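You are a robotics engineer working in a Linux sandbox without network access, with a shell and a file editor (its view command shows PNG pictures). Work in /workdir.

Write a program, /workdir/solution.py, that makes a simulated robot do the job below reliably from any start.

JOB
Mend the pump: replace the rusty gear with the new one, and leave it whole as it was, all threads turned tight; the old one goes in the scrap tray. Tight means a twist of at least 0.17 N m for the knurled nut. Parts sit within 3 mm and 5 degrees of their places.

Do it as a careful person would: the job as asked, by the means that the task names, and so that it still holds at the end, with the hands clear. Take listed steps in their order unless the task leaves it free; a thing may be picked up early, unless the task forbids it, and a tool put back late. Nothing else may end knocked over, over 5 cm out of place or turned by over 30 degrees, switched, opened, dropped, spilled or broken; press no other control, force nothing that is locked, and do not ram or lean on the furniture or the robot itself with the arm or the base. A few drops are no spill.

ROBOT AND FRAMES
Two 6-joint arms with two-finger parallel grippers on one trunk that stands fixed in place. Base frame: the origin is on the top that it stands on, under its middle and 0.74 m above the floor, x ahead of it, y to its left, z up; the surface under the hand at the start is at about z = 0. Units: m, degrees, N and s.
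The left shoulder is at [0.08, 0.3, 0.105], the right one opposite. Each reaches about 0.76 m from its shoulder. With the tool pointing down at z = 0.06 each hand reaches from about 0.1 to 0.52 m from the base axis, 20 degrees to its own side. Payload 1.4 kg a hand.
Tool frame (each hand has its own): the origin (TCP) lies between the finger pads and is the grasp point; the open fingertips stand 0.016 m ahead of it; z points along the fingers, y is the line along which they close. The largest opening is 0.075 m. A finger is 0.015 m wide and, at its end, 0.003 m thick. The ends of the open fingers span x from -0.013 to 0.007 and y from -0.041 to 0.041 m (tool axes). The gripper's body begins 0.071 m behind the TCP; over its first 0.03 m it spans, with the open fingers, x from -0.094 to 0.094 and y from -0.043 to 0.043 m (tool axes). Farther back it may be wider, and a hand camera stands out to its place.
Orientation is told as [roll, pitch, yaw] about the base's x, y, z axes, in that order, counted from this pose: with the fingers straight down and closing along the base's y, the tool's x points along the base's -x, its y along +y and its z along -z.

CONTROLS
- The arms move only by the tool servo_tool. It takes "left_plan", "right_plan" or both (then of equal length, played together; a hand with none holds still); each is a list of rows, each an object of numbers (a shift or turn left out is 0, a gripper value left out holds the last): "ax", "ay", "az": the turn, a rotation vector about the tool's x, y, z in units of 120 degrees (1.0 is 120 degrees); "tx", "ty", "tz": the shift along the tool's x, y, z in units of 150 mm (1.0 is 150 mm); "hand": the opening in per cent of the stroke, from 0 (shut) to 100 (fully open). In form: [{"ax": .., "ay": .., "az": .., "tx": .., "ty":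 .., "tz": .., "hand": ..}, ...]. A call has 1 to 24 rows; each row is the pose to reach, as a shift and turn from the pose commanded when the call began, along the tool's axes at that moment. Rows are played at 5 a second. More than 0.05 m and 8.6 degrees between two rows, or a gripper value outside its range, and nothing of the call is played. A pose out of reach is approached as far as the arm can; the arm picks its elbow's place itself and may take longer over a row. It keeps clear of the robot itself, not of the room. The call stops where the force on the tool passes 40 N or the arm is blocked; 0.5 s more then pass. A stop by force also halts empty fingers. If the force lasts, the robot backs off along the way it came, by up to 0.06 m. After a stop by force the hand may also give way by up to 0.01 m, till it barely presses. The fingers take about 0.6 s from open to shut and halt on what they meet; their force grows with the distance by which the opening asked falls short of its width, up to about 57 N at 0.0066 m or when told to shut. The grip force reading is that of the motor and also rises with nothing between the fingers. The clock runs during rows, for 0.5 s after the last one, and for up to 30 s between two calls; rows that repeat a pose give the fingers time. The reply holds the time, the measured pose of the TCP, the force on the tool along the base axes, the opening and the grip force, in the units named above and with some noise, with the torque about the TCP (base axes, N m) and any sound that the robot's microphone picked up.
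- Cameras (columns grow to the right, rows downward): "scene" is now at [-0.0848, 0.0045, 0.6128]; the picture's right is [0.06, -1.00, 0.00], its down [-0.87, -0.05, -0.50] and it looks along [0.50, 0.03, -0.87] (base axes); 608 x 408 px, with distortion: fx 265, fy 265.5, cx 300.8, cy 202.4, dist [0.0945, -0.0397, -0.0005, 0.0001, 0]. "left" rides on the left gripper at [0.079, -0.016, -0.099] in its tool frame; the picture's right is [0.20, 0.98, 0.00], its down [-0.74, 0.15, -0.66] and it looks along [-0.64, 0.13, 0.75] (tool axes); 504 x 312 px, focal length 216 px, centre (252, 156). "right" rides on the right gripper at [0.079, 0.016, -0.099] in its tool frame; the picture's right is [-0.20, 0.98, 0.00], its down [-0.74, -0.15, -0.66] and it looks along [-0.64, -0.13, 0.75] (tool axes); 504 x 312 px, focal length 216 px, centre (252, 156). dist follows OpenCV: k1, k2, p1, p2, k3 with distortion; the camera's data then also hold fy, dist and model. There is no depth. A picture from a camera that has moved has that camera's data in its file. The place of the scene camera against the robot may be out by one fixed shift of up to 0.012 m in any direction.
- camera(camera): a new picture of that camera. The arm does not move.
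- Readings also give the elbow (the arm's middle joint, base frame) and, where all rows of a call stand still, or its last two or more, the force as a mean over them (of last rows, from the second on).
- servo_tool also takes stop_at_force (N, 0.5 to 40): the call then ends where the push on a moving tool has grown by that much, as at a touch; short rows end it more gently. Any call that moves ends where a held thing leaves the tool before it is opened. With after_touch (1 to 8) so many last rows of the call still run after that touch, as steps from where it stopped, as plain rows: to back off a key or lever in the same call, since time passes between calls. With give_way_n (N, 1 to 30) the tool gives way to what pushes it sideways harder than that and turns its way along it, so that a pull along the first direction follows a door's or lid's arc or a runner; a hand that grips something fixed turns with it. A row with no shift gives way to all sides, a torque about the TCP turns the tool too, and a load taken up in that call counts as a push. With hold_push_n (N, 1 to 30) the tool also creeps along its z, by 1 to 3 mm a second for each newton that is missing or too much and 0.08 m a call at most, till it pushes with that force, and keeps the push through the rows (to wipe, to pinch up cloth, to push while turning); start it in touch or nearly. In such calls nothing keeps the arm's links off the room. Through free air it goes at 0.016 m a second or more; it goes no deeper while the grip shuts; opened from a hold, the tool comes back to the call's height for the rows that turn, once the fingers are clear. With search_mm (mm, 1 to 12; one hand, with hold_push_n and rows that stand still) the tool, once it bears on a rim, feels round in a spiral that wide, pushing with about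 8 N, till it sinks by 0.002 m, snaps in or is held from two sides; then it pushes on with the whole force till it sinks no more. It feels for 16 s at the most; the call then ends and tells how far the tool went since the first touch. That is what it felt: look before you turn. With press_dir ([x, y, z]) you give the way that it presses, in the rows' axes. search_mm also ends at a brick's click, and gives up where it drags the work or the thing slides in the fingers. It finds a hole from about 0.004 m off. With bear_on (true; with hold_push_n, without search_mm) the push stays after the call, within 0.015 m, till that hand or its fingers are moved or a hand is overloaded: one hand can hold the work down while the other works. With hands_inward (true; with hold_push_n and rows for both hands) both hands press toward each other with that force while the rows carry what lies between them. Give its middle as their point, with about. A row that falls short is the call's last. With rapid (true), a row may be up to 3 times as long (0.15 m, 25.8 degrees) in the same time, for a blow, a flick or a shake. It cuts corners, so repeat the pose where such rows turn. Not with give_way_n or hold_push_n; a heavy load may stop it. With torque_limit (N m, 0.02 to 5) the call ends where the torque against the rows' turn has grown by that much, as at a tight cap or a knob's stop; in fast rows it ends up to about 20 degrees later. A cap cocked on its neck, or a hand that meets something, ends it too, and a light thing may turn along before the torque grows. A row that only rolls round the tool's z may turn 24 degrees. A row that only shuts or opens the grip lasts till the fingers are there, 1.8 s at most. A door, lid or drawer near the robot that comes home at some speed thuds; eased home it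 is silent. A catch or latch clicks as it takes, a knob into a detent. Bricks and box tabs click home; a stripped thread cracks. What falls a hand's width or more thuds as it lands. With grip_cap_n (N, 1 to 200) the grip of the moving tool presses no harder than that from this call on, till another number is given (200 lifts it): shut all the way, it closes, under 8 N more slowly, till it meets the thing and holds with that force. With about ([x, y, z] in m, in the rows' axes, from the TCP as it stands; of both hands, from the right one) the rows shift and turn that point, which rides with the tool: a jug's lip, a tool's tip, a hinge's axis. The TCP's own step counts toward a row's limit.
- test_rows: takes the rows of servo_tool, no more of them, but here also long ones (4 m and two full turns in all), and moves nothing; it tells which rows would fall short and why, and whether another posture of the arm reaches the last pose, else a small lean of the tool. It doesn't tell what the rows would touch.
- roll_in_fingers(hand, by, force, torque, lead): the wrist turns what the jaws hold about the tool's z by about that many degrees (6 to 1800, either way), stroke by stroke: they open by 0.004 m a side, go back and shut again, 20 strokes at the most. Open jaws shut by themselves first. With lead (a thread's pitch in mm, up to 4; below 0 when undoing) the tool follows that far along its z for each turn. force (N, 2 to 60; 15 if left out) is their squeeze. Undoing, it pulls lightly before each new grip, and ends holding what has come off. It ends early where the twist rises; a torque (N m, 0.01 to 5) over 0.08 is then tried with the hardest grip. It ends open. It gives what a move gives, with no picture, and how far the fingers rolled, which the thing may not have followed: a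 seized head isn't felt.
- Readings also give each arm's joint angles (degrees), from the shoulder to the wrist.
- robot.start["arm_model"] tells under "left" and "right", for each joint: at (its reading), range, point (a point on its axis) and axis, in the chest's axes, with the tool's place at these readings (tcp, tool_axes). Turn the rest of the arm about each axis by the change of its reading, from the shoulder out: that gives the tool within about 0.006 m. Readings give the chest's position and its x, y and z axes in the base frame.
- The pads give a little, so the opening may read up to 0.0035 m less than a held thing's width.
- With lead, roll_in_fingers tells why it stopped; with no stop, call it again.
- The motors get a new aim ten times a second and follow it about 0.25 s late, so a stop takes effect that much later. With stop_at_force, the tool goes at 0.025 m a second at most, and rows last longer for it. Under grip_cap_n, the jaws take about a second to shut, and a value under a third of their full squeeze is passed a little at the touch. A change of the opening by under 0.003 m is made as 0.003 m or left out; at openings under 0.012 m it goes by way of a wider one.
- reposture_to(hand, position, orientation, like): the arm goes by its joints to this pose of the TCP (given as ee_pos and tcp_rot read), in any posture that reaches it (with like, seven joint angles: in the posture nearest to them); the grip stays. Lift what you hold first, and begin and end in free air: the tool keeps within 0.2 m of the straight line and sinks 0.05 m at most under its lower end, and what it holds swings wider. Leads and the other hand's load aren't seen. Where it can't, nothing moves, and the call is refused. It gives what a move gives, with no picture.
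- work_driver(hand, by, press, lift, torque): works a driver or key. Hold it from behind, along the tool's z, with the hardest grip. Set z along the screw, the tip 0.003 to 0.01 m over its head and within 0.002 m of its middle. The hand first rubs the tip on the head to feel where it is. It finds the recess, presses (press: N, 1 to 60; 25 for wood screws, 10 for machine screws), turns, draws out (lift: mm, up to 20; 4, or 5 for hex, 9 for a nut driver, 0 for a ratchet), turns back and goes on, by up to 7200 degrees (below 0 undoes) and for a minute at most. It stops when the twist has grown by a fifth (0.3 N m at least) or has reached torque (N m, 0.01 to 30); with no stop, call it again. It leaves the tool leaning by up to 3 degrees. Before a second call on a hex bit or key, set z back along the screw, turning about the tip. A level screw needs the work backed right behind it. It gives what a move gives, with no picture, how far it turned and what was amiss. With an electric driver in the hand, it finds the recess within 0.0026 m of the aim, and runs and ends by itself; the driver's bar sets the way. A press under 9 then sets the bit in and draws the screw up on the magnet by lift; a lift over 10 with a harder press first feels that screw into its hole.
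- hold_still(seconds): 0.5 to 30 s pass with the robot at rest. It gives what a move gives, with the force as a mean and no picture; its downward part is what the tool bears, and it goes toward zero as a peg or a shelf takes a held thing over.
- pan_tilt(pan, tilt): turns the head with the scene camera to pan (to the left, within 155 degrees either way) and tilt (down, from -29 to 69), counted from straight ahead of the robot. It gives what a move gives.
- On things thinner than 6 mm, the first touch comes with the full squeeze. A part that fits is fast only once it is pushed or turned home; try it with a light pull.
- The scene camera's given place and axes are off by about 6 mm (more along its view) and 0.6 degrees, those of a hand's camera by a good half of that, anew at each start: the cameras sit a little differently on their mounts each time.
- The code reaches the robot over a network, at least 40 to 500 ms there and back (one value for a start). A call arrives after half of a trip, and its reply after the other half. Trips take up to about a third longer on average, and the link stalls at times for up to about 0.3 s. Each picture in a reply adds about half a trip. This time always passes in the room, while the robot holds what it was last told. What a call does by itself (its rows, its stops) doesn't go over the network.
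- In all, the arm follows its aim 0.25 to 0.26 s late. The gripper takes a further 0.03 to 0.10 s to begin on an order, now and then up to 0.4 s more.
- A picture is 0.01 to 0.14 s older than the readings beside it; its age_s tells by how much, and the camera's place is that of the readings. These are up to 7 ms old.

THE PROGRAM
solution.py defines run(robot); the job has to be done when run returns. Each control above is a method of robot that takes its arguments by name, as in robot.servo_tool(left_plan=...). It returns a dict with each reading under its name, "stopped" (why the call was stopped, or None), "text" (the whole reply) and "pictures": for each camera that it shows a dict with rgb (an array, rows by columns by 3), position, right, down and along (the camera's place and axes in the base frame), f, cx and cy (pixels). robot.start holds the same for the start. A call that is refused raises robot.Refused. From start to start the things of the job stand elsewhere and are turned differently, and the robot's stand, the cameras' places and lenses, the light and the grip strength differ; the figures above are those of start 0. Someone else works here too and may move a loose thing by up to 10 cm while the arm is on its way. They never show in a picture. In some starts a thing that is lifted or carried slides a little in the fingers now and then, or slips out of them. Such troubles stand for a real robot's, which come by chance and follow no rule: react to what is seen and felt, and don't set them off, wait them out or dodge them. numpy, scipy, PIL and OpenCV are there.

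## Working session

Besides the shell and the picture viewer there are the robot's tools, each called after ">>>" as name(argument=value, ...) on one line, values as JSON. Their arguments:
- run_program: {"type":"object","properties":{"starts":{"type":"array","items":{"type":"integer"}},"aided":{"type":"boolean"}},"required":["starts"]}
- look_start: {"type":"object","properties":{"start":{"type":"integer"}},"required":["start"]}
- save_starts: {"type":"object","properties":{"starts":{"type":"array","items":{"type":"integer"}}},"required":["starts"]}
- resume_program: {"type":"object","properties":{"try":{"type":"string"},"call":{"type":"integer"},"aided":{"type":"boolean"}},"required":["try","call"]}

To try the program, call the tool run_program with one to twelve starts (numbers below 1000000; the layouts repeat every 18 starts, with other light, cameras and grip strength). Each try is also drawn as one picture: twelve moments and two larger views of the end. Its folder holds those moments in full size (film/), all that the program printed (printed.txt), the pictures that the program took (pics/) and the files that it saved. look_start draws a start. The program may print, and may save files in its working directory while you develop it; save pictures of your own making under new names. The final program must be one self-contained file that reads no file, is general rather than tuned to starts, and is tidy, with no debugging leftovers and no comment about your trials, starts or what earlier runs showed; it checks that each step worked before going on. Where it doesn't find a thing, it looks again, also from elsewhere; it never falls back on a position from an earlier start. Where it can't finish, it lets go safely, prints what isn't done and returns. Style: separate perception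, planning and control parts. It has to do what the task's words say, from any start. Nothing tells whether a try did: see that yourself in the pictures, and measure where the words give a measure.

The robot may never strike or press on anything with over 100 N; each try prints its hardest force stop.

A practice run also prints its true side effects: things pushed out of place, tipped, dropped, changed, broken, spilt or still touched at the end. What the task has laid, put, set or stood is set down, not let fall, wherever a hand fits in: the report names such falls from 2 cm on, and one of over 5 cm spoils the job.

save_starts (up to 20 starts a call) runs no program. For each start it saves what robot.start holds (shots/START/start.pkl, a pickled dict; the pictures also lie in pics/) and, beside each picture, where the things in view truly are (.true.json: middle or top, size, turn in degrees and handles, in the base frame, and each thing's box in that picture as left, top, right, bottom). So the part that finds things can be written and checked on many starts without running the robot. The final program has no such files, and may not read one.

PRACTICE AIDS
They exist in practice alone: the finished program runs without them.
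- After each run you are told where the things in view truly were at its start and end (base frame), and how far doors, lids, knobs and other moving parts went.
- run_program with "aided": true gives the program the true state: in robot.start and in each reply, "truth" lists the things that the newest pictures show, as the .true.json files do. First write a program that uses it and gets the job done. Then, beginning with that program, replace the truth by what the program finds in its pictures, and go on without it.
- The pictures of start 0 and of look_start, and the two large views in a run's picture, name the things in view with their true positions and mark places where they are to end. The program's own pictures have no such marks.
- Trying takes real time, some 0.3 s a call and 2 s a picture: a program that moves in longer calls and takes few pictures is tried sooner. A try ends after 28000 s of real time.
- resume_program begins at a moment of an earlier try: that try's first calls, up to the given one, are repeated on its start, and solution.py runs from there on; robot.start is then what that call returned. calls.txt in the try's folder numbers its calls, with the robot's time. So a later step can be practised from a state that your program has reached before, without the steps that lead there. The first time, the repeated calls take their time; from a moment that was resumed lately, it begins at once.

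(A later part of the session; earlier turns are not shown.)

```bash
cd /workdir && cat src/d_z_lying.py src/e_arm.py src/f_hand.py
```

```text
# ======================================================================================
# Perception: finding a part that has fallen and may lie any way up, on anything
# ======================================================================================

def attitudes(part):
    """Poses about the part's middle that coarsely cover all the ways it may lie."""
    if part.is_round:
        phases = np.arange(3 if part.period else 1) * part.period / 3
        turns = [turn(UP * azimuth) @ turn([tilt, 0, 0]) @ turn(UP * phase)
                 for tilt in np.arange(0, 91 if part.two_faced else 181, 18) * DEG
                 for azimuth in np.linspace(0, 360 * DEG, int(18 * np.sin(tilt)) + 1, endpoint=False) for phase in phases]
    else:
        rolls = (0, 35, -35, 70, -70) + (() if part.two_faced else (120, -120, 160, -160))
        leans = np.array([(0, roll, 0) for roll in rolls] + [(pitch, 0, 0) for pitch in (22, -22, 45, -45)]) * DEG
        turns = [turn(UP * yaw) @ turn(lean) for lean in leans for yaw in np.arange(0, part.period - 1e-6, 10 * DEG)]
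    return [pose(rotation=rotation) @ pose(-part.middle) for rotation in turns]


def unexplained(view, bodies):
    """1 for the pixels that lie neither on the hand nor on an edge of a known body (these are in the camera)."""
    known = cv2.dilate(view.silhouette(view.blockers), np.ones((7, 7), np.uint8))
    for shape, T in bodies:
        index = view.visible(shape, T, [body for body in bodies if body[0] is not shape])
        ends = [view.project(apply(T, shape.points[index] + side * shape.steps[index])) for side in (-0.5, 0.5)]
        cv2.polylines(known, np.round(np.stack(ends, 1)).astype(np.int32), False, 1, 4)
    return 1 - known


def merit(view, part, T, others=(), chance=0.15):
    """The length of the part's outline (T is in the camera) that has edges under it beyond what chance gives."""
    index = view.visible(part.shape, T, others)
    if len(index) < 8:
        return 0.0
    _, pixels, normals, weights = view.outline(part.shape, T, index)
    lengths = weights / part.shape.weights[index] * norm(T[:3, 3]) / view.focal[0]
    return (view.match(pixels, normals, 0.8)[1] - chance) @ lengths


def likely_poses(view, part, point, count):
    """The best (merit, pose) of the part with its middle near this point, by one picture."""
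    guesses = [inv(view.place) @ pose(point) @ attitude for attitude in attitudes(part)]
    pixels = int((9 * MM + 0.35 * part.radius) * view.focal[0] / norm(point - view.place[:3, 3])) + 2
    hits = [(score, k, shift) for k, T in enumerate(guesses) for score, shift in view.sweep(part.shape, T, pixels, (), 1.5, 1)]
    fits = []
    for _, k, shift in sorted(hits, key=lambda hit: -hit[0])[:3 * count]:
        T = view.swung(guesses[k], shift, part.middle)
        T, _ = view.fit(part.shape, T, T @ pose(part.middle), np.r_[[8 * MM] * 3, [12 * DEG] * 3],
                        spreads=(2.5, 2, 1.5, 1, 0.7, 0.7))
        fits.append((merit(view, part, T), view.place @ T))
    return sorted(fits, key=lambda fit: -fit[0])[:count]


def gaps(points, bodies):
    """How far each point is from the bench and these bodies."""
    return np.min([points[:, 2]] + [shape.distances(apply(inv(place), points)) for shape, place in bodies], 0)


def unrest(part, T, supports, walls):
    """A length that grows as a part in this pose would hang in the air, be sunk in something or topple."""
    points = apply(T, part.shape.skin)
    below = gaps(points, supports)
    around = np.minimum(below, gaps(points, walls))
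    feet = cv2.convexHull((points[around < max(around.min(), 0) + 3 * MM, :2] / MM).astype(np.float32))
    overhang = -cv2.pointPolygonTest(feet, (points.mean(0)[:2] / MM).tolist(), True) * MM
    return 3 * max(0.0, max(below.min(), -around.min()) - 4.5 * MM) + np.clip(overhang, 0, 10 * MM)


def fit_together(views, part, T):
    """Fits the part to several pictures at once."""
    shape, backs = part.shape, [inv(view.place) for view in views]
    damping = np.diag(np.r_[[4 * MM] * 3, [8 * DEG] * 3] ** -2.0)
    for spread in (3.5, 2.5, 1.8, 1.3):
        shown = [view.visible(shape, back @ T) for view, back in zip(views, backs)]
        for _ in range(3):
            frame = pose(apply(T, part.middle))
            stiffness, force = map(sum, zip(*(view.pull(shape, back @ T, index, back @ frame, spread)
                                              for view, back, index in zip(views, backs, shown))))
            T = frame @ twist_pose(np.linalg.solve(stiffness + damping, force)) @ inv(frame) @ T
    return T


def follow_up(view, part, bodies):
    """Pose and score of a part that lies, any way up, very near its known place."""
    expected, others = inv(view.place) @ part.place, in_camera(view, bodies)

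    def fitter(T, shift):
        T = view.swung(T, shift, part.middle)
        return view.fit(part.shape, T, pose(apply(T, part.middle)), np.r_[[2.5 * MM] * 3, [2 * DEG] * 3], others)

    T, score = view.search(part.shape, [expected], 9, fitter, others, tries=2)
    return view.place @ T, score


class Hunt:
    """The latest pictures taken in search of one part, and what they tell together."""

    def __init__(self, part, bench):
        self.part, self.bench, self.supports, self.walls = part, bench, bench.supports(part), bench.walls()
        self.views = []
        self.ruled_out = [apply(other.place, other.middle) for other in bench.loose_parts(part)]
        self.ruled_out += [first for first, second in itertools.combinations(part.misses, 2) if norm(first - second) < 8 * MM]

    def add(self, view):
        """Takes in a picture, and maps where edges run all ways in it that no known body accounts for."""
        view.others = in_camera(view, self.bench.bodies(self.part))
        xx, yy, xy = cv2.GaussianBlur(view.grain * unexplained(view, view.others)[..., None], (0, 0), 7).transpose(2, 0, 1)
        view.oddness = xx + yy - np.hypot(xx - yy, 2 * xy)
        self.views = self.views[-5:] + [view]

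    @staticmethod
    def shows(view, point):
        seen = apply(inv(view.place), [point + UP * 6 * MM])
        return (0.03 < seen[0, 2] and norm(seen) < 0.42 and view.inside(view.project(seen), 10)[0]
                and not view.hidden(seen, view.blockers + view.others, -3 * MM)[0])

    def showing(self, point):
        """The pictures that show this point, the nearest last."""
        return sorted((view for view in self.views if self.shows(view, point)), key=lambda view: -norm(view.place[:3, 3] - point))

    def has_room(self, point):
        """Whether the part's middle can be at this point."""
        return (-5 * MM < gaps(point[None], self.supports)[0] < self.part.radius + 4 * MM and gaps(point[None], self.walls)[0] > 0
                and all(norm(point - other) > 16 * MM for other in self.ruled_out))

    def odd_points(self, view):
        """Points behind the odd spots of a picture at which a small thing could lie."""
        eye = view.place[:3, 3]
        rows, columns = np.nonzero((view.oddness >= cv2.dilate(view.oddness, np.ones((15, 15)))) & (view.oddness > 0.12))
        points = [eye + ray * (z - eye[2]) / ray[2] for ray in view.rays(np.c_[columns, rows]) @ view.place[:3, :3].T
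                  for z in np.array([12, 24, 38, 55, 70, 85]) * MM if ray[2] < -0.2]
        return [point for point in points if self.has_room(point) and self.shows(view, point)]

    def oddness(self, point):
        values = [view.sample(view.oddness, view.project(apply(inv(view.place), [point])))[0] for view in self.showing(point)]
        return np.exp(np.mean(np.log(np.maximum(values + [0.1], 0.02))))

    def leads(self, count):
        """Points where the part's middle may be, the likeliest first. A flat part has few edges, so its tint and the
        pump's top are tried."""
        view = self.views[-1]
        if self.part.is_round:
            points = sorted((point for view in self.views[-3:] for point in self.odd_points(view)),
                            key=self.oddness, reverse=True)
        else:
            points = [np.r_[point, 12 * MM] for point in hints(view, self.part, self.supports + self.walls, 2)]
            points += list(apply(self.bench.pump.place, np.array([(0, 0, 75), (45, 0, 35), (-45, 0, 35)]) * MM))
        chosen = []
        for point in points:
            if all(norm(point - other) > 20 * MM for other in self.ruled_out + chosen):
                chosen.append(point)
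        return chosen[:count]

    def joint_merit(self, views, T, chance=0.15):
        part, merits = self.part, []
        for view in views:
            seen = inv(view.place) @ T
            seen, _ = view.fit(part.shape, seen, seen @ pose(part.middle), np.r_[[0.7 * MM] * 3, [1 * DEG] * 3], view.others,
                               spreads=(1.2, 0.8))
            merits.append(merit(view, part, seen, view.others, chance))
        return np.mean(merits) - unrest(part, T, self.supports, self.walls)

    def worth(self, views, T):
        """Over 1 where the pictures leave no doubt that the part is in this pose."""
        part = self.part
        tints = [tint for view in views if (tint := view.tint_of(part.shape, inv(view.place) @ T)) is not None]
        if not tints or not self.has_room(apply(T, part.middle)):
            return 0.0
        return self.joint_merit(views, T) / (2.6 * part.radius) * (1 if norm(np.median(tints, 0) - part.tint) < 0.21 else 0.4)

    def identify(self, point):
        """Worth and pose of the part near this point."""
        part, views = self.part, self.showing(point)[-3:]
        poses = [fit_together(views, part, T) for view in views[-2:] for _, T in likely_poses(view, part, point, 7)]
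        if not poses:
            return 0.0, pose(point)
        poses.sort(key=lambda T: -self.joint_merit(views, T))
        if part.two_faced:
            T = poses[0] if poses[0][2, 2] > 0 else poses[0] @ part.turned_over
        else:
            rivals = [fit_together(views, part, T @ spin(yaw) @ part.turned_over) for T in poses[:2] for yaw in (0, np.pi)]
            T = max(poses[:2] + rivals, key=lambda T: self.joint_merit(views, T, 0.35))
        return self.worth(views, T), T


# ======================================================================================
# Planning: the arm's kinematics, and how its true pose differs from its readings
# ======================================================================================

JOINTS = [0, 1, 3, 4, 5, 6]


class Chain:
    def __init__(self, start, side):
        model, chest = start['arm_model'][side], np.array(start['chest position'])
        self.zero = np.array(model['at'])[JOINTS] * DEG
        self.limits = np.array(model['range'])[JOINTS] * DEG
        self.points = np.array(model['point'])[JOINTS] + chest
        self.axes = unit(np.array(model['axis'])[JOINTS])
        self.tool = pose(model['tcp'] + chest, Rotation.from_matrix(np.array(model['tool_axes']).T).as_matrix())
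        self.foot = self.points[0, :2]

    def solve(self, angles):
        """The tool's pose and the Jacobian at these joint angles."""
        T, points, axes = np.eye(4), np.empty((6, 3)), np.empty((6, 3))
        for k in range(6):
            points[k], axes[k] = apply(T, self.points[k]), T[:3, :3] @ self.axes[k]
            rotation = turn(self.axes[k] * (angles[k] - self.zero[k]))
            T = T @ pose(self.points[k] - rotation @ self.points[k], rotation)
        T = T @ self.tool
        return T, np.vstack([np.cross(axes, T[:3, 3] - points).T, axes.T])

    def forward(self, angles):
        return self.solve(angles)[0]

    def inverse(self, T, near):
        """Joint angles for a pose, or None where it is out of reach."""
        angles = np.array(near, float)
        for _ in range(30):
            now, jacobian = self.solve(angles)
            error = gap(now, T)
            if np.abs(error).max() < 2e-6:
                return angles
            step = np.linalg.solve(jacobian.T @ jacobian + 1e-7 * np.eye(6), jacobian.T @ error)
            angles += step * min(1, 0.35 / np.abs(step).max())
        return None

    def bearing(self, point):
        x, y = np.asarray(point)[:2] - self.foot
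        return np.arctan2(y, x)

    def usual(self, T):
        """Rough joint angles for a pose with the tool more or less down."""
        bearing = self.bearing(T[:3, 3])
        angles = self.zero.copy()
        angles[0] += (bearing - self.bearing(self.tool[:3, 3])) * np.sign(self.axes[0, 2])
        angles[5] += wrap(heading(T) - heading(self.tool) - bearing) * np.sign(self.axes[5, 2])
        return angles

    def leaned(self, T, angle, about=None):
        """The pose with the fingers swung away from the shoulder."""
        about = T[:3, 3] if about is None else about
        bearing = self.bearing(about)
        swing = pose(about, turn(angle * np.array([np.sin(bearing), -np.cos(bearing), 0])))
        return swing @ pose(-about) @ T

    def room(self, angles):
        """How far the nearest joint is from the end of its range."""
        return -np.inf if angles is None else min((angles - self.limits[:, 0]).min(), (self.limits[:, 1] - angles).min())


class Calibration:
    """Joint offsets, the first joint's backlash and the camera's mount, from sightings of things that stand still."""
    NOISE = np.r_[[0.7 * MM] * 3, [0.2 * DEG] * 3]
    DOUBT = np.r_[[2.2 * DEG] * 6, 0.1 * DEG, [0.25 * MM] * 3, [0.35 * DEG] * 3]
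    USUAL = np.r_[np.zeros(6), 0.17 * DEG, np.zeros(6)]

    def __init__(self, chain, mount):
        self.chain, self.rough_mount = chain, mount
        self.values = self.USUAL.copy()
        self.sightings, self.marks = [], {}

    def offsets(self, slack, values=None):
        values = self.values if values is None else values
        return values[:6] + np.r_[slack * values[6], np.zeros(5)]

    def mount(self, values=None):
        values = self.values if values is None else values
        return twist_pose(values[7:13]) @ self.rough_mount

    def add(self, name, rough, doubt, angles, slack, seen):
        """Takes in that a thing, standing level on the bench near `rough`, was `seen` at this pose in the camera."""
        self.marks.setdefault(name, (rough, np.asarray(doubt)))
        self.sightings.append((name, angles, slack, seen))
        names = list(self.marks)
        doubt = np.concatenate([self.DOUBT] + [self.marks[n][1] for n in names])
        usual = np.r_[self.USUAL, np.zeros(3 * len(names))]

        def place(values, name):
            x, y, yaw = values[13 + 3 * names.index(name):][:3]
            return moved(self.marks[name][0], (x, y, 0), (0, 0, yaw))

        def misfit(values):
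            rows = [gap(place(values, n), self.chain.forward(a + self.offsets(s, values)) @ self.mount(values) @ T)
                    / self.NOISE for n, a, s, T in self.sightings]
            return np.concatenate(rows + [(values - usual) / doubt])

        values = np.r_[self.values, np.zeros(3 * len(names))]
        for _ in range(3):
            now = misfit(values)
            slopes = np.array([(misfit(values + step) - now) / 1e-6 for step in np.eye(len(values)) * 1e-6]).T
            values = values - np.linalg.lstsq(slopes, now, rcond=None)[0]
        self.values = values[:13]
        return place(values, name)


class Friction:
    """How far each joint trails its aim: a sag that drifts with posture and load, and a friction either way."""

    def __init__(self):
        self.state = np.array([[0, -0.2, 0, 0.05, 0, 0], [0.3, 0.75, 0.72, 0.6, 0.42, 0.38]]).T * DEG
        self.spread = np.tile(np.diag([0.2 * DEG, 0.15 * DEG]) ** 2, (6, 1, 1))

    def lag(self, way):
        return self.state[:, 0] + way * self.state[:, 1]

    def learn(self, way, lag):
        for k in np.flatnonzero(way):
            spread, row = self.spread[k] + np.diag([0.07 * DEG, 0.015 * DEG]) ** 2, np.array([1, way[k]])
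            gain = spread @ row / (row @ spread @ row + (0.16 * DEG) ** 2)
            self.state[k] += gain * np.clip(lag[k] - row @ self.state[k], -0.5 * DEG, 0.5 * DEG)
            self.spread[k] = spread - np.outer(gain, row @ spread)


# ======================================================================================
# Control: one hand
# ======================================================================================

class Trouble(Exception):
    """A step that did not work."""


STROKE = 75 * MM


class Hand:
    """Moves in true poses: it allows for the readings' errors and for the joints' friction."""

    def __init__(self, robot, side):
        self.robot, self.side = robot, side
        self.chain, self.friction = Chain(robot.start, side), Friction()
        self.angles, self.slack = None, 0.0
        self.take(robot.start)
        self.aim, self.aim_known = self.angles.copy(), True
        view = View(robot.start['pictures'][side])
        self.wood = view.wood
        self.calibration = Calibration(self.chain, find_mount(view, read_pose(robot.start, side), self.opening))

    # ---- readings

    def take(self, reply):
        self.reply = reply
        rough = np.array(reply[self.side + '_joint angles'])[JOINTS] * DEG
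        now, jacobian = self.chain.solve(rough)
        scale = 1 / np.r_[[0.04 * MM] * 3, [0.04 * DEG] * 9]
        misfit = np.r_[gap(now, read_pose(reply, self.side)), np.zeros(6)]
        angles = rough + np.linalg.lstsq(np.vstack([jacobian, np.eye(6)]) * scale[:, None], misfit * scale, rcond=None)[0]
        if self.angles is not None:
            self.slack = float(np.clip(self.slack - (angles[0] - self.angles[0]) / (0.17 * DEG), -1, 1))
        self.angles = angles
        self.opening = reply[self.side + '_opening']
        self.force = np.array(reply[self.side + '_force'])
        self.moment = np.array(reply[self.side + '_moment'])

    @property
    def pose(self):
        return self.chain.forward(self.angles + self.calibration.offsets(self.slack))

    @property
    def shape(self):
        return gripper_shape(round(self.opening * 2000) / 2000)

    def look(self):
        view = View(self.robot.camera(camera=self.side)['pictures'][self.side], self.wood)
        mount = self.calibration.mount()
        view.tool, view.place = inv(mount), self.pose @ mount
        view.blockers = [(self.shape, view.tool)]
        return view

    # ---- reach

    def motor_angles(self, T, near=None):
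        offsets = self.calibration.offsets(0)
        angles = self.chain.inverse(T, self.chain.usual(T) if near is None else near + offsets)
        return None if angles is None else angles - offsets

    def pose_at(self, angles):
        return self.chain.forward(angles + self.calibration.offsets(0))

    def reaches(self, T, margin=1.5 * DEG):
        return self.chain.room(self.motor_angles(T)) > margin

    def eased(self, T, about=None, margin=1.2 * DEG):
        """Joint angles for the pose, the tool leaning outward as far as the reach demands; None where that won't do."""
        angles = None
        for lean in np.arange(0, 56, 1.5) * DEG:
            angles = self.motor_angles(self.chain.leaned(T, lean, about), angles)
            if self.chain.room(angles) > margin:
                return angles
        return None

    def clears_body(self, T):
        """Near the arm's own foot or the mast, asks the robot whether it would go to this pose."""
        if norm(T[:2, 3] - self.chain.foot) > 0.2 and norm(T[:2, 3]) > 0.17:
            return True
        reply = self.robot.test_rows(**{self.side + '_plan': [self.row(self.motor_angles(T))]})
        return "robot's body" not in reply['text']

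    # ---- motion

    def row(self, aim):
        step = inv(self.chain.forward(self.aim)) @ self.chain.forward(aim)
        values = np.r_[step[:3, 3] / 0.15, turn_vector(step[:3, :3]) / (120 * DEG)]
        return dict(zip(('tx', 'ty', 'tz', 'ax', 'ay', 'az'), map(float, values)))

    def send(self, aims, openings=None, **options):
        """Plays rows that aim the motors at these joint angles; `openings` maps a row's number to the fingers'
        opening from there on. True if all rows were played."""
        limits = np.array([0.045, 8 * DEG]) * (3 if options.get('rapid') else 1)
        rows, last = [], self.aim
        for number, aim in enumerate(aims):
            step = gap(self.chain.forward(last), self.chain.forward(aim))
            count = int(max(np.array([norm(step[:3]), norm(step[3:])]) / limits)) + 1
            rows += [(last + (aim - last) * (k + 1) / count, (openings or {}).get(number)) for k in range(count)]
            last = aim
        for first in range(0, len(rows), 24):
            plan = []
            for aim, opening in rows[first:first + 24]:
                plan.append(self.row(aim))
                if opening is not None:
                    plan[-1]['hand'] = float(np.clip(100 * opening / STROKE, 0, 100))
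            self.take(self.robot.servo_tool(**{self.side + '_plan': plan}, **options))
            if self.reply['stopped'] or 'out of reach' in self.reply['text']:
                log('STOP', brief(self.reply))  #dev
                self.aim, self.aim_known = self.angles.copy(), False
                return False
            self.aim = np.array(aim)
        return True

    def find_aim(self):
        """After a stop it is not known where the motors aim; in free air this sets it anew."""
        if not self.aim_known:
            T = self.chain.forward(self.angles)
            turned = Rotation.from_matrix(T[:3, :3] @ TOOL_DOWN).as_euler('xyz', degrees=True)
            aim = self.angles.copy()
            try:
                self.take(self.robot.reposture_to(hand=self.side, position=T[:3, 3].tolist(), orientation=turned.tolist(),
                                                  like=list(self.reply[self.side + '_joint angles'])))
                self.aim, self.aim_known = aim, not self.reply['stopped']
            except self.robot.Refused:
                pass

    def lead(self, path, free):
        """Aims that run ahead of a path of joint angles by what the friction holds back, and each joint's last run."""
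        aims, aim, at, run = [], self.aim.copy(), self.angles.copy(), np.zeros(6)
        backlash = self.calibration.values[6]
        link = at[0] + self.slack * backlash
        for angles in path:
            angles = angles.copy()
            if abs(angles[0] - link) > 0.03 * DEG:
                angles[0], link = angles[0] + np.sign(angles[0] - link) * backlash, angles[0]
            else:
                angles[0] = at[0]
            step = np.where(np.abs(angles - at) > 0.03 * DEG, angles - at, 0)
            way = np.sign(step)
            lag = self.friction.lag(way)
            if free and norm(path[-1] - self.angles) < 3 * DEG:
                lag = lag + way * np.clip(way * (aim - at - lag), 0, 0.25 * DEG)
            aim = np.where(way, angles + lag, aim)
            run = np.where(way * run < 0, 0, run) + step
            at = at + step
            aims.append(np.clip(aim, self.chain.limits[:, 0] + 0.1 * DEG, self.chain.limits[:, 1] - 0.1 * DEG))
        return aims, run

    def follow(self, path, openings=None, free=True, **options):
        """Moves through these joint angles, in free air or in touch with something. False if it was stopped."""
        aims, run = self.lead(path + path[-1:], free)
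        whole = self.send(aims, openings, **options)
        if whole and free and self.aim_known:
            self.friction.learn(np.sign(run) * (np.abs(run) > 0.4 * DEG), self.aim - self.angles)
        return whole

    def line(self, start, target, speed, ease=False):
        """Joint angles, row by row, along a straight line (speed in m a second)."""
        change, path = gap(start, target), []
        count = int(np.ceil(5 * max(norm(change[:3]) / speed, norm(change[3:]) / (35 * DEG), 0.01)))
        for share in np.arange(1, count + 1) / count:
            T = moved(start, change[:3] * share, change[3:] * share)
            path.append(self.eased(T) if ease else self.motor_angles(T, path[-1] if path else None))
            if self.chain.room(path[-1]) < -3 * DEG:
                raise Trouble('a pose is out of reach')
        return path

    def go(self, target, speed=0.05, free=True, ease=False, opening=None):
        return self.follow(self.line(self.pose, target, speed, ease), None if opening is None else {0: opening}, free)

    def settle(self, target, within=0.5 * MM, tries=4, point=(0, 0, 0)):
        """Creeps up to a pose until this point of the tool is so near its place, seen from above."""
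        for _ in range(tries):
            error = gap(self.pose @ pose(point), target @ pose(point))
            if norm(error[:3] * (1, 1, 0.3)) < within and norm(error[3:]) < 0.5 * DEG:
                break
            self.go(target, 0.04)
        log('   settled', mmdeg(gap(self.pose @ pose(point), target @ pose(point))), _)  #dev

    def relax(self):
        """Stops pushing, and stays where it is."""
        self.send([self.angles + self.friction.lag(0)] * 2)

    def grip(self, opening, force=200):
        self.send([self.aim] * 2, {0: opening}, grip_cap_n=force)
```

```bash
cd /workdir && cat src/g_plan.py src/i_job.py
```

```text
# ======================================================================================
# Planning: routes, grips and free spots
# ======================================================================================

def clearance(movers, bodies, limit):
    """About how near the moving (shape, pose) pairs come to the standing ones, `limit` at most."""
    for shape, T in movers:
        for other, place in bodies:
            between = inv(place) @ T
            limit = other.distance(apply(between, shape.skin), limit)
            limit = shape.distance(apply(inv(between), other.skin), limit)
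    return limit


def lowest(movers):
    return min(apply(T, shape.corners)[:, 2].min() for shape, T in movers)


def distance_to(thing, points):
    """From points (x, y) to the thing's footprint."""
    local = (np.asarray(points) - thing.place[:2, 3]) @ spin(yaw_of(thing.place))[:2, :2]
    low, high = thing.shape.bounds
    return np.linalg.norm(np.maximum(0, np.maximum(low[:2] - local, local - high[:2])), axis=-1)


class Planner:
    MARGIN = 11 * MM        # kept from everything on the way
    CRUISE = 42 * MM        # the hand and its load stay this far above the bench, over what may have been moved there

    def __init__(self, hand, bench):
        self.hand, self.bench = hand, bench

    def route(self, target, load, opening):
        """Joint angles, row by row, that lead up, across and down to the target."""
        hand, here = self.hand, self.hand.pose
        carried = [(gripper_shape(round(max(opening, hand.opening), 3)), np.eye(4))] + load
        bodies = self.bench.bodies()
        floor = self.CRUISE if norm((target - here)[:2, 3]) > 25 * MM else 0
        pace = np.array([0.03, 7 * DEG]) if load else np.array([0.045, 16 * DEG])

        def is_clear(angles):
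            movers = [(shape, hand.pose_at(angles) @ T) for shape, T in carried]
            return lowest(movers) > floor and clearance(movers, bodies, self.MARGIN) >= self.MARGIN

        for height in np.arange(0.03, 0.21, 0.008):
            tops = [moved(T, UP * max(0, height - T[2, 3])) for T in (here, target)]
            first, last = (hand.eased(T) for T in tops)
            if first is None or last is None or not is_clear(first) or not is_clear(last):
                continue
            change = gap(*tops)
            count = int(max(norm(change[:3]) / pace[0], np.abs(last - first).max() / pace[1], norm(change[3:]) / pace[1])) + 1
            shares = (1 - np.cos(np.linspace(0, np.pi, int(1.3 * count) + 2))) / 4 + np.linspace(0, 0.5, int(1.3 * count) + 2)
            across = [first + (last - first) * share for share in shares]
            if all(is_clear(first + (last - first) * share) for share in np.linspace(0, 1, 2 * count + 3)[1:-1]):
                up = hand.line(here, tops[0], 0.07, True) if tops[0][2, 3] > here[2, 3] + 1 * MM else []
                down = hand.line(tops[1], target, 0.07, True) if tops[1][2, 3] > target[2, 3] + 1 * MM else []
                return up + across + across[-1:] * bool(down) + down
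        raise Trouble('there is no clear way for the hand')

    def is_free(self, tool, opening, without, margin):
        """Whether the gripper fits in at this pose."""
        movers = [(gripper_shape(round(opening, 3)), tool)]
        return lowest(movers) > -6 * MM and clearance(movers, self.bench.bodies(without), margin) >= margin

    def viewpoint(self, point, distance=0.11):
        """A pose from which the hand's camera sees the bench round this point; None if there is none."""
        hand = self.hand
        for farther in (0, 0.03, 0.06):
            for turned in (0, -45, 45, -90, 90):
                tool = pointing_down(point, hand.chain.bearing(point) + turned * DEG) @ pose([0.02, 0, -distance - farther])
                angles = hand.eased(tool, np.asarray(point), 3 * DEG)
                if angles is not None and self.is_free(hand.pose_at(angles), STROKE, None, self.MARGIN + 3 * MM):
                    return hand.pose_at(angles)
        return None

    # ---- at the pump

    def mounted_grip(self, part):
        """The tool pose in the pump's frame that takes a mounted part."""
        pump = self.bench.pump.place
        for turned in (0, 180, 30, -30, 150, -150, 60, -60) if part.is_round else (0, 180):
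            grip = pointing_down(apply(part.seat, part.grip), part.approach + turned * DEG)
            if (self.hand.reaches(pump @ grip, 4 * DEG) and self.is_free(pump @ grip, part.snug, part, 1 * MM)
                    and self.hand.reaches(backed(pump @ grip, part.mouth - part.seat[2, 3] + 4 * MM))):
                return grip
        raise Trouble(f'the {part.name} is out of reach')

    def seatings(self, part, hold, approach=None):
        """The poses in the pump's frame in which the part, held so, can be put in; the handiest first."""
        hand, pump = self.hand, self.bench.pump.place
        options = []
        for k in range(round(360 * DEG / part.key)):
            seat = part.seat @ spin(k * part.key)
            tool = seat @ inv(hold)
            options.append((abs(wrap(heading(tool) - (part.approach if approach is None else approach))), seat, pump @ tool))
        for _, seat, tool in sorted(options, key=lambda option: option[0]):
            if (hand.reaches(tool, 4 * DEG) and hand.reaches(moved(tool, UP * (part.mouth - seat[2, 3] + 5 * MM)))
                    and self.is_free(moved(tool, UP * 1.5 * MM), part.snug, part, 1.5 * MM)):
                yield seat

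    def stroke(self, centre, low, high):
        """The widest range of headings, half a turn at most, through which the tool can turn about a stud."""
        hand = self.hand
        yaws = hand.chain.bearing(centre[:3, 3]) - yaw_of(centre) + np.arange(-110, 111, 10) * DEG
        good = [all(hand.reaches(centre @ pointing_down(UP * z, yaw)) for z in (low, high)) for yaw in yaws]
        for span in range(18, 3, -1):
            firsts = [k for k in range(len(yaws) - span) if all(good[k:k + span + 1])]
            if firsts:
                first = firsts[len(firsts) // 2]
                return yaws[first], yaws[first + span]
        raise Trouble('the hand cannot turn at the nut')

    # ---- on the bench

    def grips(self, part):
        """Tool poses in the part's frame at which the hand can take it where it is; the handiest first."""
        hand, place = self.hand, part.place
        bearing = hand.chain.bearing(place[:3, 3]) - yaw_of(place)
        yaws = np.arange(0, 360, 15) * DEG if part.is_round else np.array([-90, 90]) * DEG
        wanted = part.approach if part.key > 100 * DEG else bearing
        yaws = sorted(yaws, key=lambda yaw: abs(wrap(yaw - wanted)))
        for margin in (6 * MM, 2 * MM):
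            for pitch in np.array([0, -12, -24, -36]) * DEG:
                for yaw in yaws:
                    grip = pointing_down(part.grip, yaw, pitch)
                    grip = moved(grip, UP * (0.006 * np.sin(-pitch) - 0.016 * (1 - np.cos(pitch))))
                    if place[2, 3] < 8 * MM:
                        grip = moved(grip, UP * max(0, 16.3 * MM - part.grip[2]))
                    tool = place @ grip
                    if (hand.reaches(tool, 3 * DEG) and hand.reaches(backed(tool, part.height + 8 * MM))
                            and self.is_free(tool, part.opening, part, margin if part.is_round else 1 * MM)
                            and hand.clears_body(tool)):
                        yield grip

    def free_spots(self, part):
        """Points (x, y) on the bench with room for the part and the fingers; the nearest to the pump first."""
        bench = self.bench
        points = GRID[::4, ::4].reshape(-1, 2)
        room = np.min([distance_to(thing, points) for thing in (bench.pump, *bench.loose_things(part))], 0)
        reach = np.linalg.norm(points - self.hand.chain.foot, axis=1)
        good = (room > part.radius + 24 * MM) & (reach > 0.2) & (reach < 0.39) & (points[:, 0] > 0.13 + part.radius)
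        cost = np.linalg.norm(points - bench.pump.place[:2, 3], axis=1) + 0.5 * points[:, 0]
        return points[good][np.argsort(cost[good])]

    def can_set_down(self, part, hold, place):
        tool = place @ inv(hold)
        return (self.hand.reaches(tool, 4 * DEG) and self.hand.reaches(moved(tool, UP * 0.025))
                and self.is_free(moved(tool, UP * 1 * MM), part.opening, part, 3 * MM))

    def parking(self, part, hold):
        """Where to put the part for the time being, turned as nearly as may be as it sits in the pump."""
        bench, places = self.bench, []
        if not part.is_round and bench.rest.place is not None:
            slots = [bench.rest.place @ pose([x, 0, bench.rest.height]) for x in (-0.04, 0.04)]
            others = [p for p in bench.loose_things(part) if isinstance(p, Part)]
            slots = [T for T in slots if all(distance_to(p, T[:2, 3]) > 0.04 for p in others)]
            places += [T @ spin(yaw) for T in sorted(slots, key=lambda T: T[0, 3]) for yaw in (0, np.pi)]
        pump_yaw = yaw_of(bench.pump.place)
        places += [pose([x, y, 0]) @ spin(pump_yaw + yaw * DEG) for x, y in self.free_spots(part)[:40:2]
                   for yaw in (0, 45, -45, 90, -90, 135, -135, 180)]
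        for place in places:
            if self.can_set_down(part, hold, place):
                return place
        raise Trouble(f'there is no room to put the {part.name} down')

    def into_tray(self, part, hold):
        """The tool pose that sets the part on the tray's floor, leaning as little as the reach allows."""
        hand, tray = self.hand, self.bench.tray
        points = [apply(tray.place, [x, y, 0.004]) for x in (-0.03, 0, 0.03) for y in (-0.015, 0, 0.015)]
        points.sort(key=lambda point: norm(point[:2] - hand.chain.foot))
        for lean in np.arange(0, 61, 4) * DEG:
            for point in points[:5]:
                for turned in (60, 90, 30, 0, -30, -60):
                    tool = hand.chain.leaned(pointing_down(point, hand.chain.bearing(point) + turned * DEG), lean)
                    load = tool @ hold
                    tool = moved(tool, np.r_[(point - apply(load, part.middle))[:2], point[2] - lowest([(part.shape, load)])])
                    if (hand.reaches(tool, 3 * DEG) and hand.reaches(moved(tool, UP * 0.045))
                            and self.is_free(tool, part.opening, part, 8 * MM)):
                        return tool
        raise Trouble('the scrap tray is out of reach')


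# ======================================================================================
# The job
# ======================================================================================

class Job:
    def __init__(self, robot):
        self.mechanic = Mechanic(robot)
        self.bench = self.mechanic.bench

    def steps(self):
        mechanic, bench = self.mechanic, self.bench
        return [('survey the bench', mechanic.survey),
                ('find the pump with the hand', mechanic.calibrate),
                ('find the new gear', lambda: mechanic.seek(bench.new_gear, mechanic.gear_hints)),
                *[(f'take off the {part.name}', partial(self.take_off, part))
                  for part in (bench.sprocket, *bench.nuts, bench.cover, bench.plate)],
                ('scrap the rusty gear', self.scrap_old_gear),
                *[(f'put in the {part.name}', partial(mechanic.install, part))
                  for part in (bench.new_gear, bench.plate, bench.cover)],
                *[(f'screw on the {nut.name}', partial(mechanic.screw_on, nut)) for nut in bench.nuts],
                ('click on the sprocket', partial(mechanic.click_on, bench.sprocket)),
                ('move clear', self.move_clear)]

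    def take_off(self, part):
        mechanic = self.mechanic
        (mechanic.unscrew if part in self.bench.nuts else mechanic.take_out)(part)
        mechanic.park(part)

    def scrap_old_gear(self):
        self.mechanic.take_out(self.bench.old_gear)
        self.mechanic.scrap(self.bench.old_gear)

    def move_clear(self):
        hand = self.mechanic.hand
        self.mechanic.travel(hand.pose_at(hand.chain.zero), STROKE)
```

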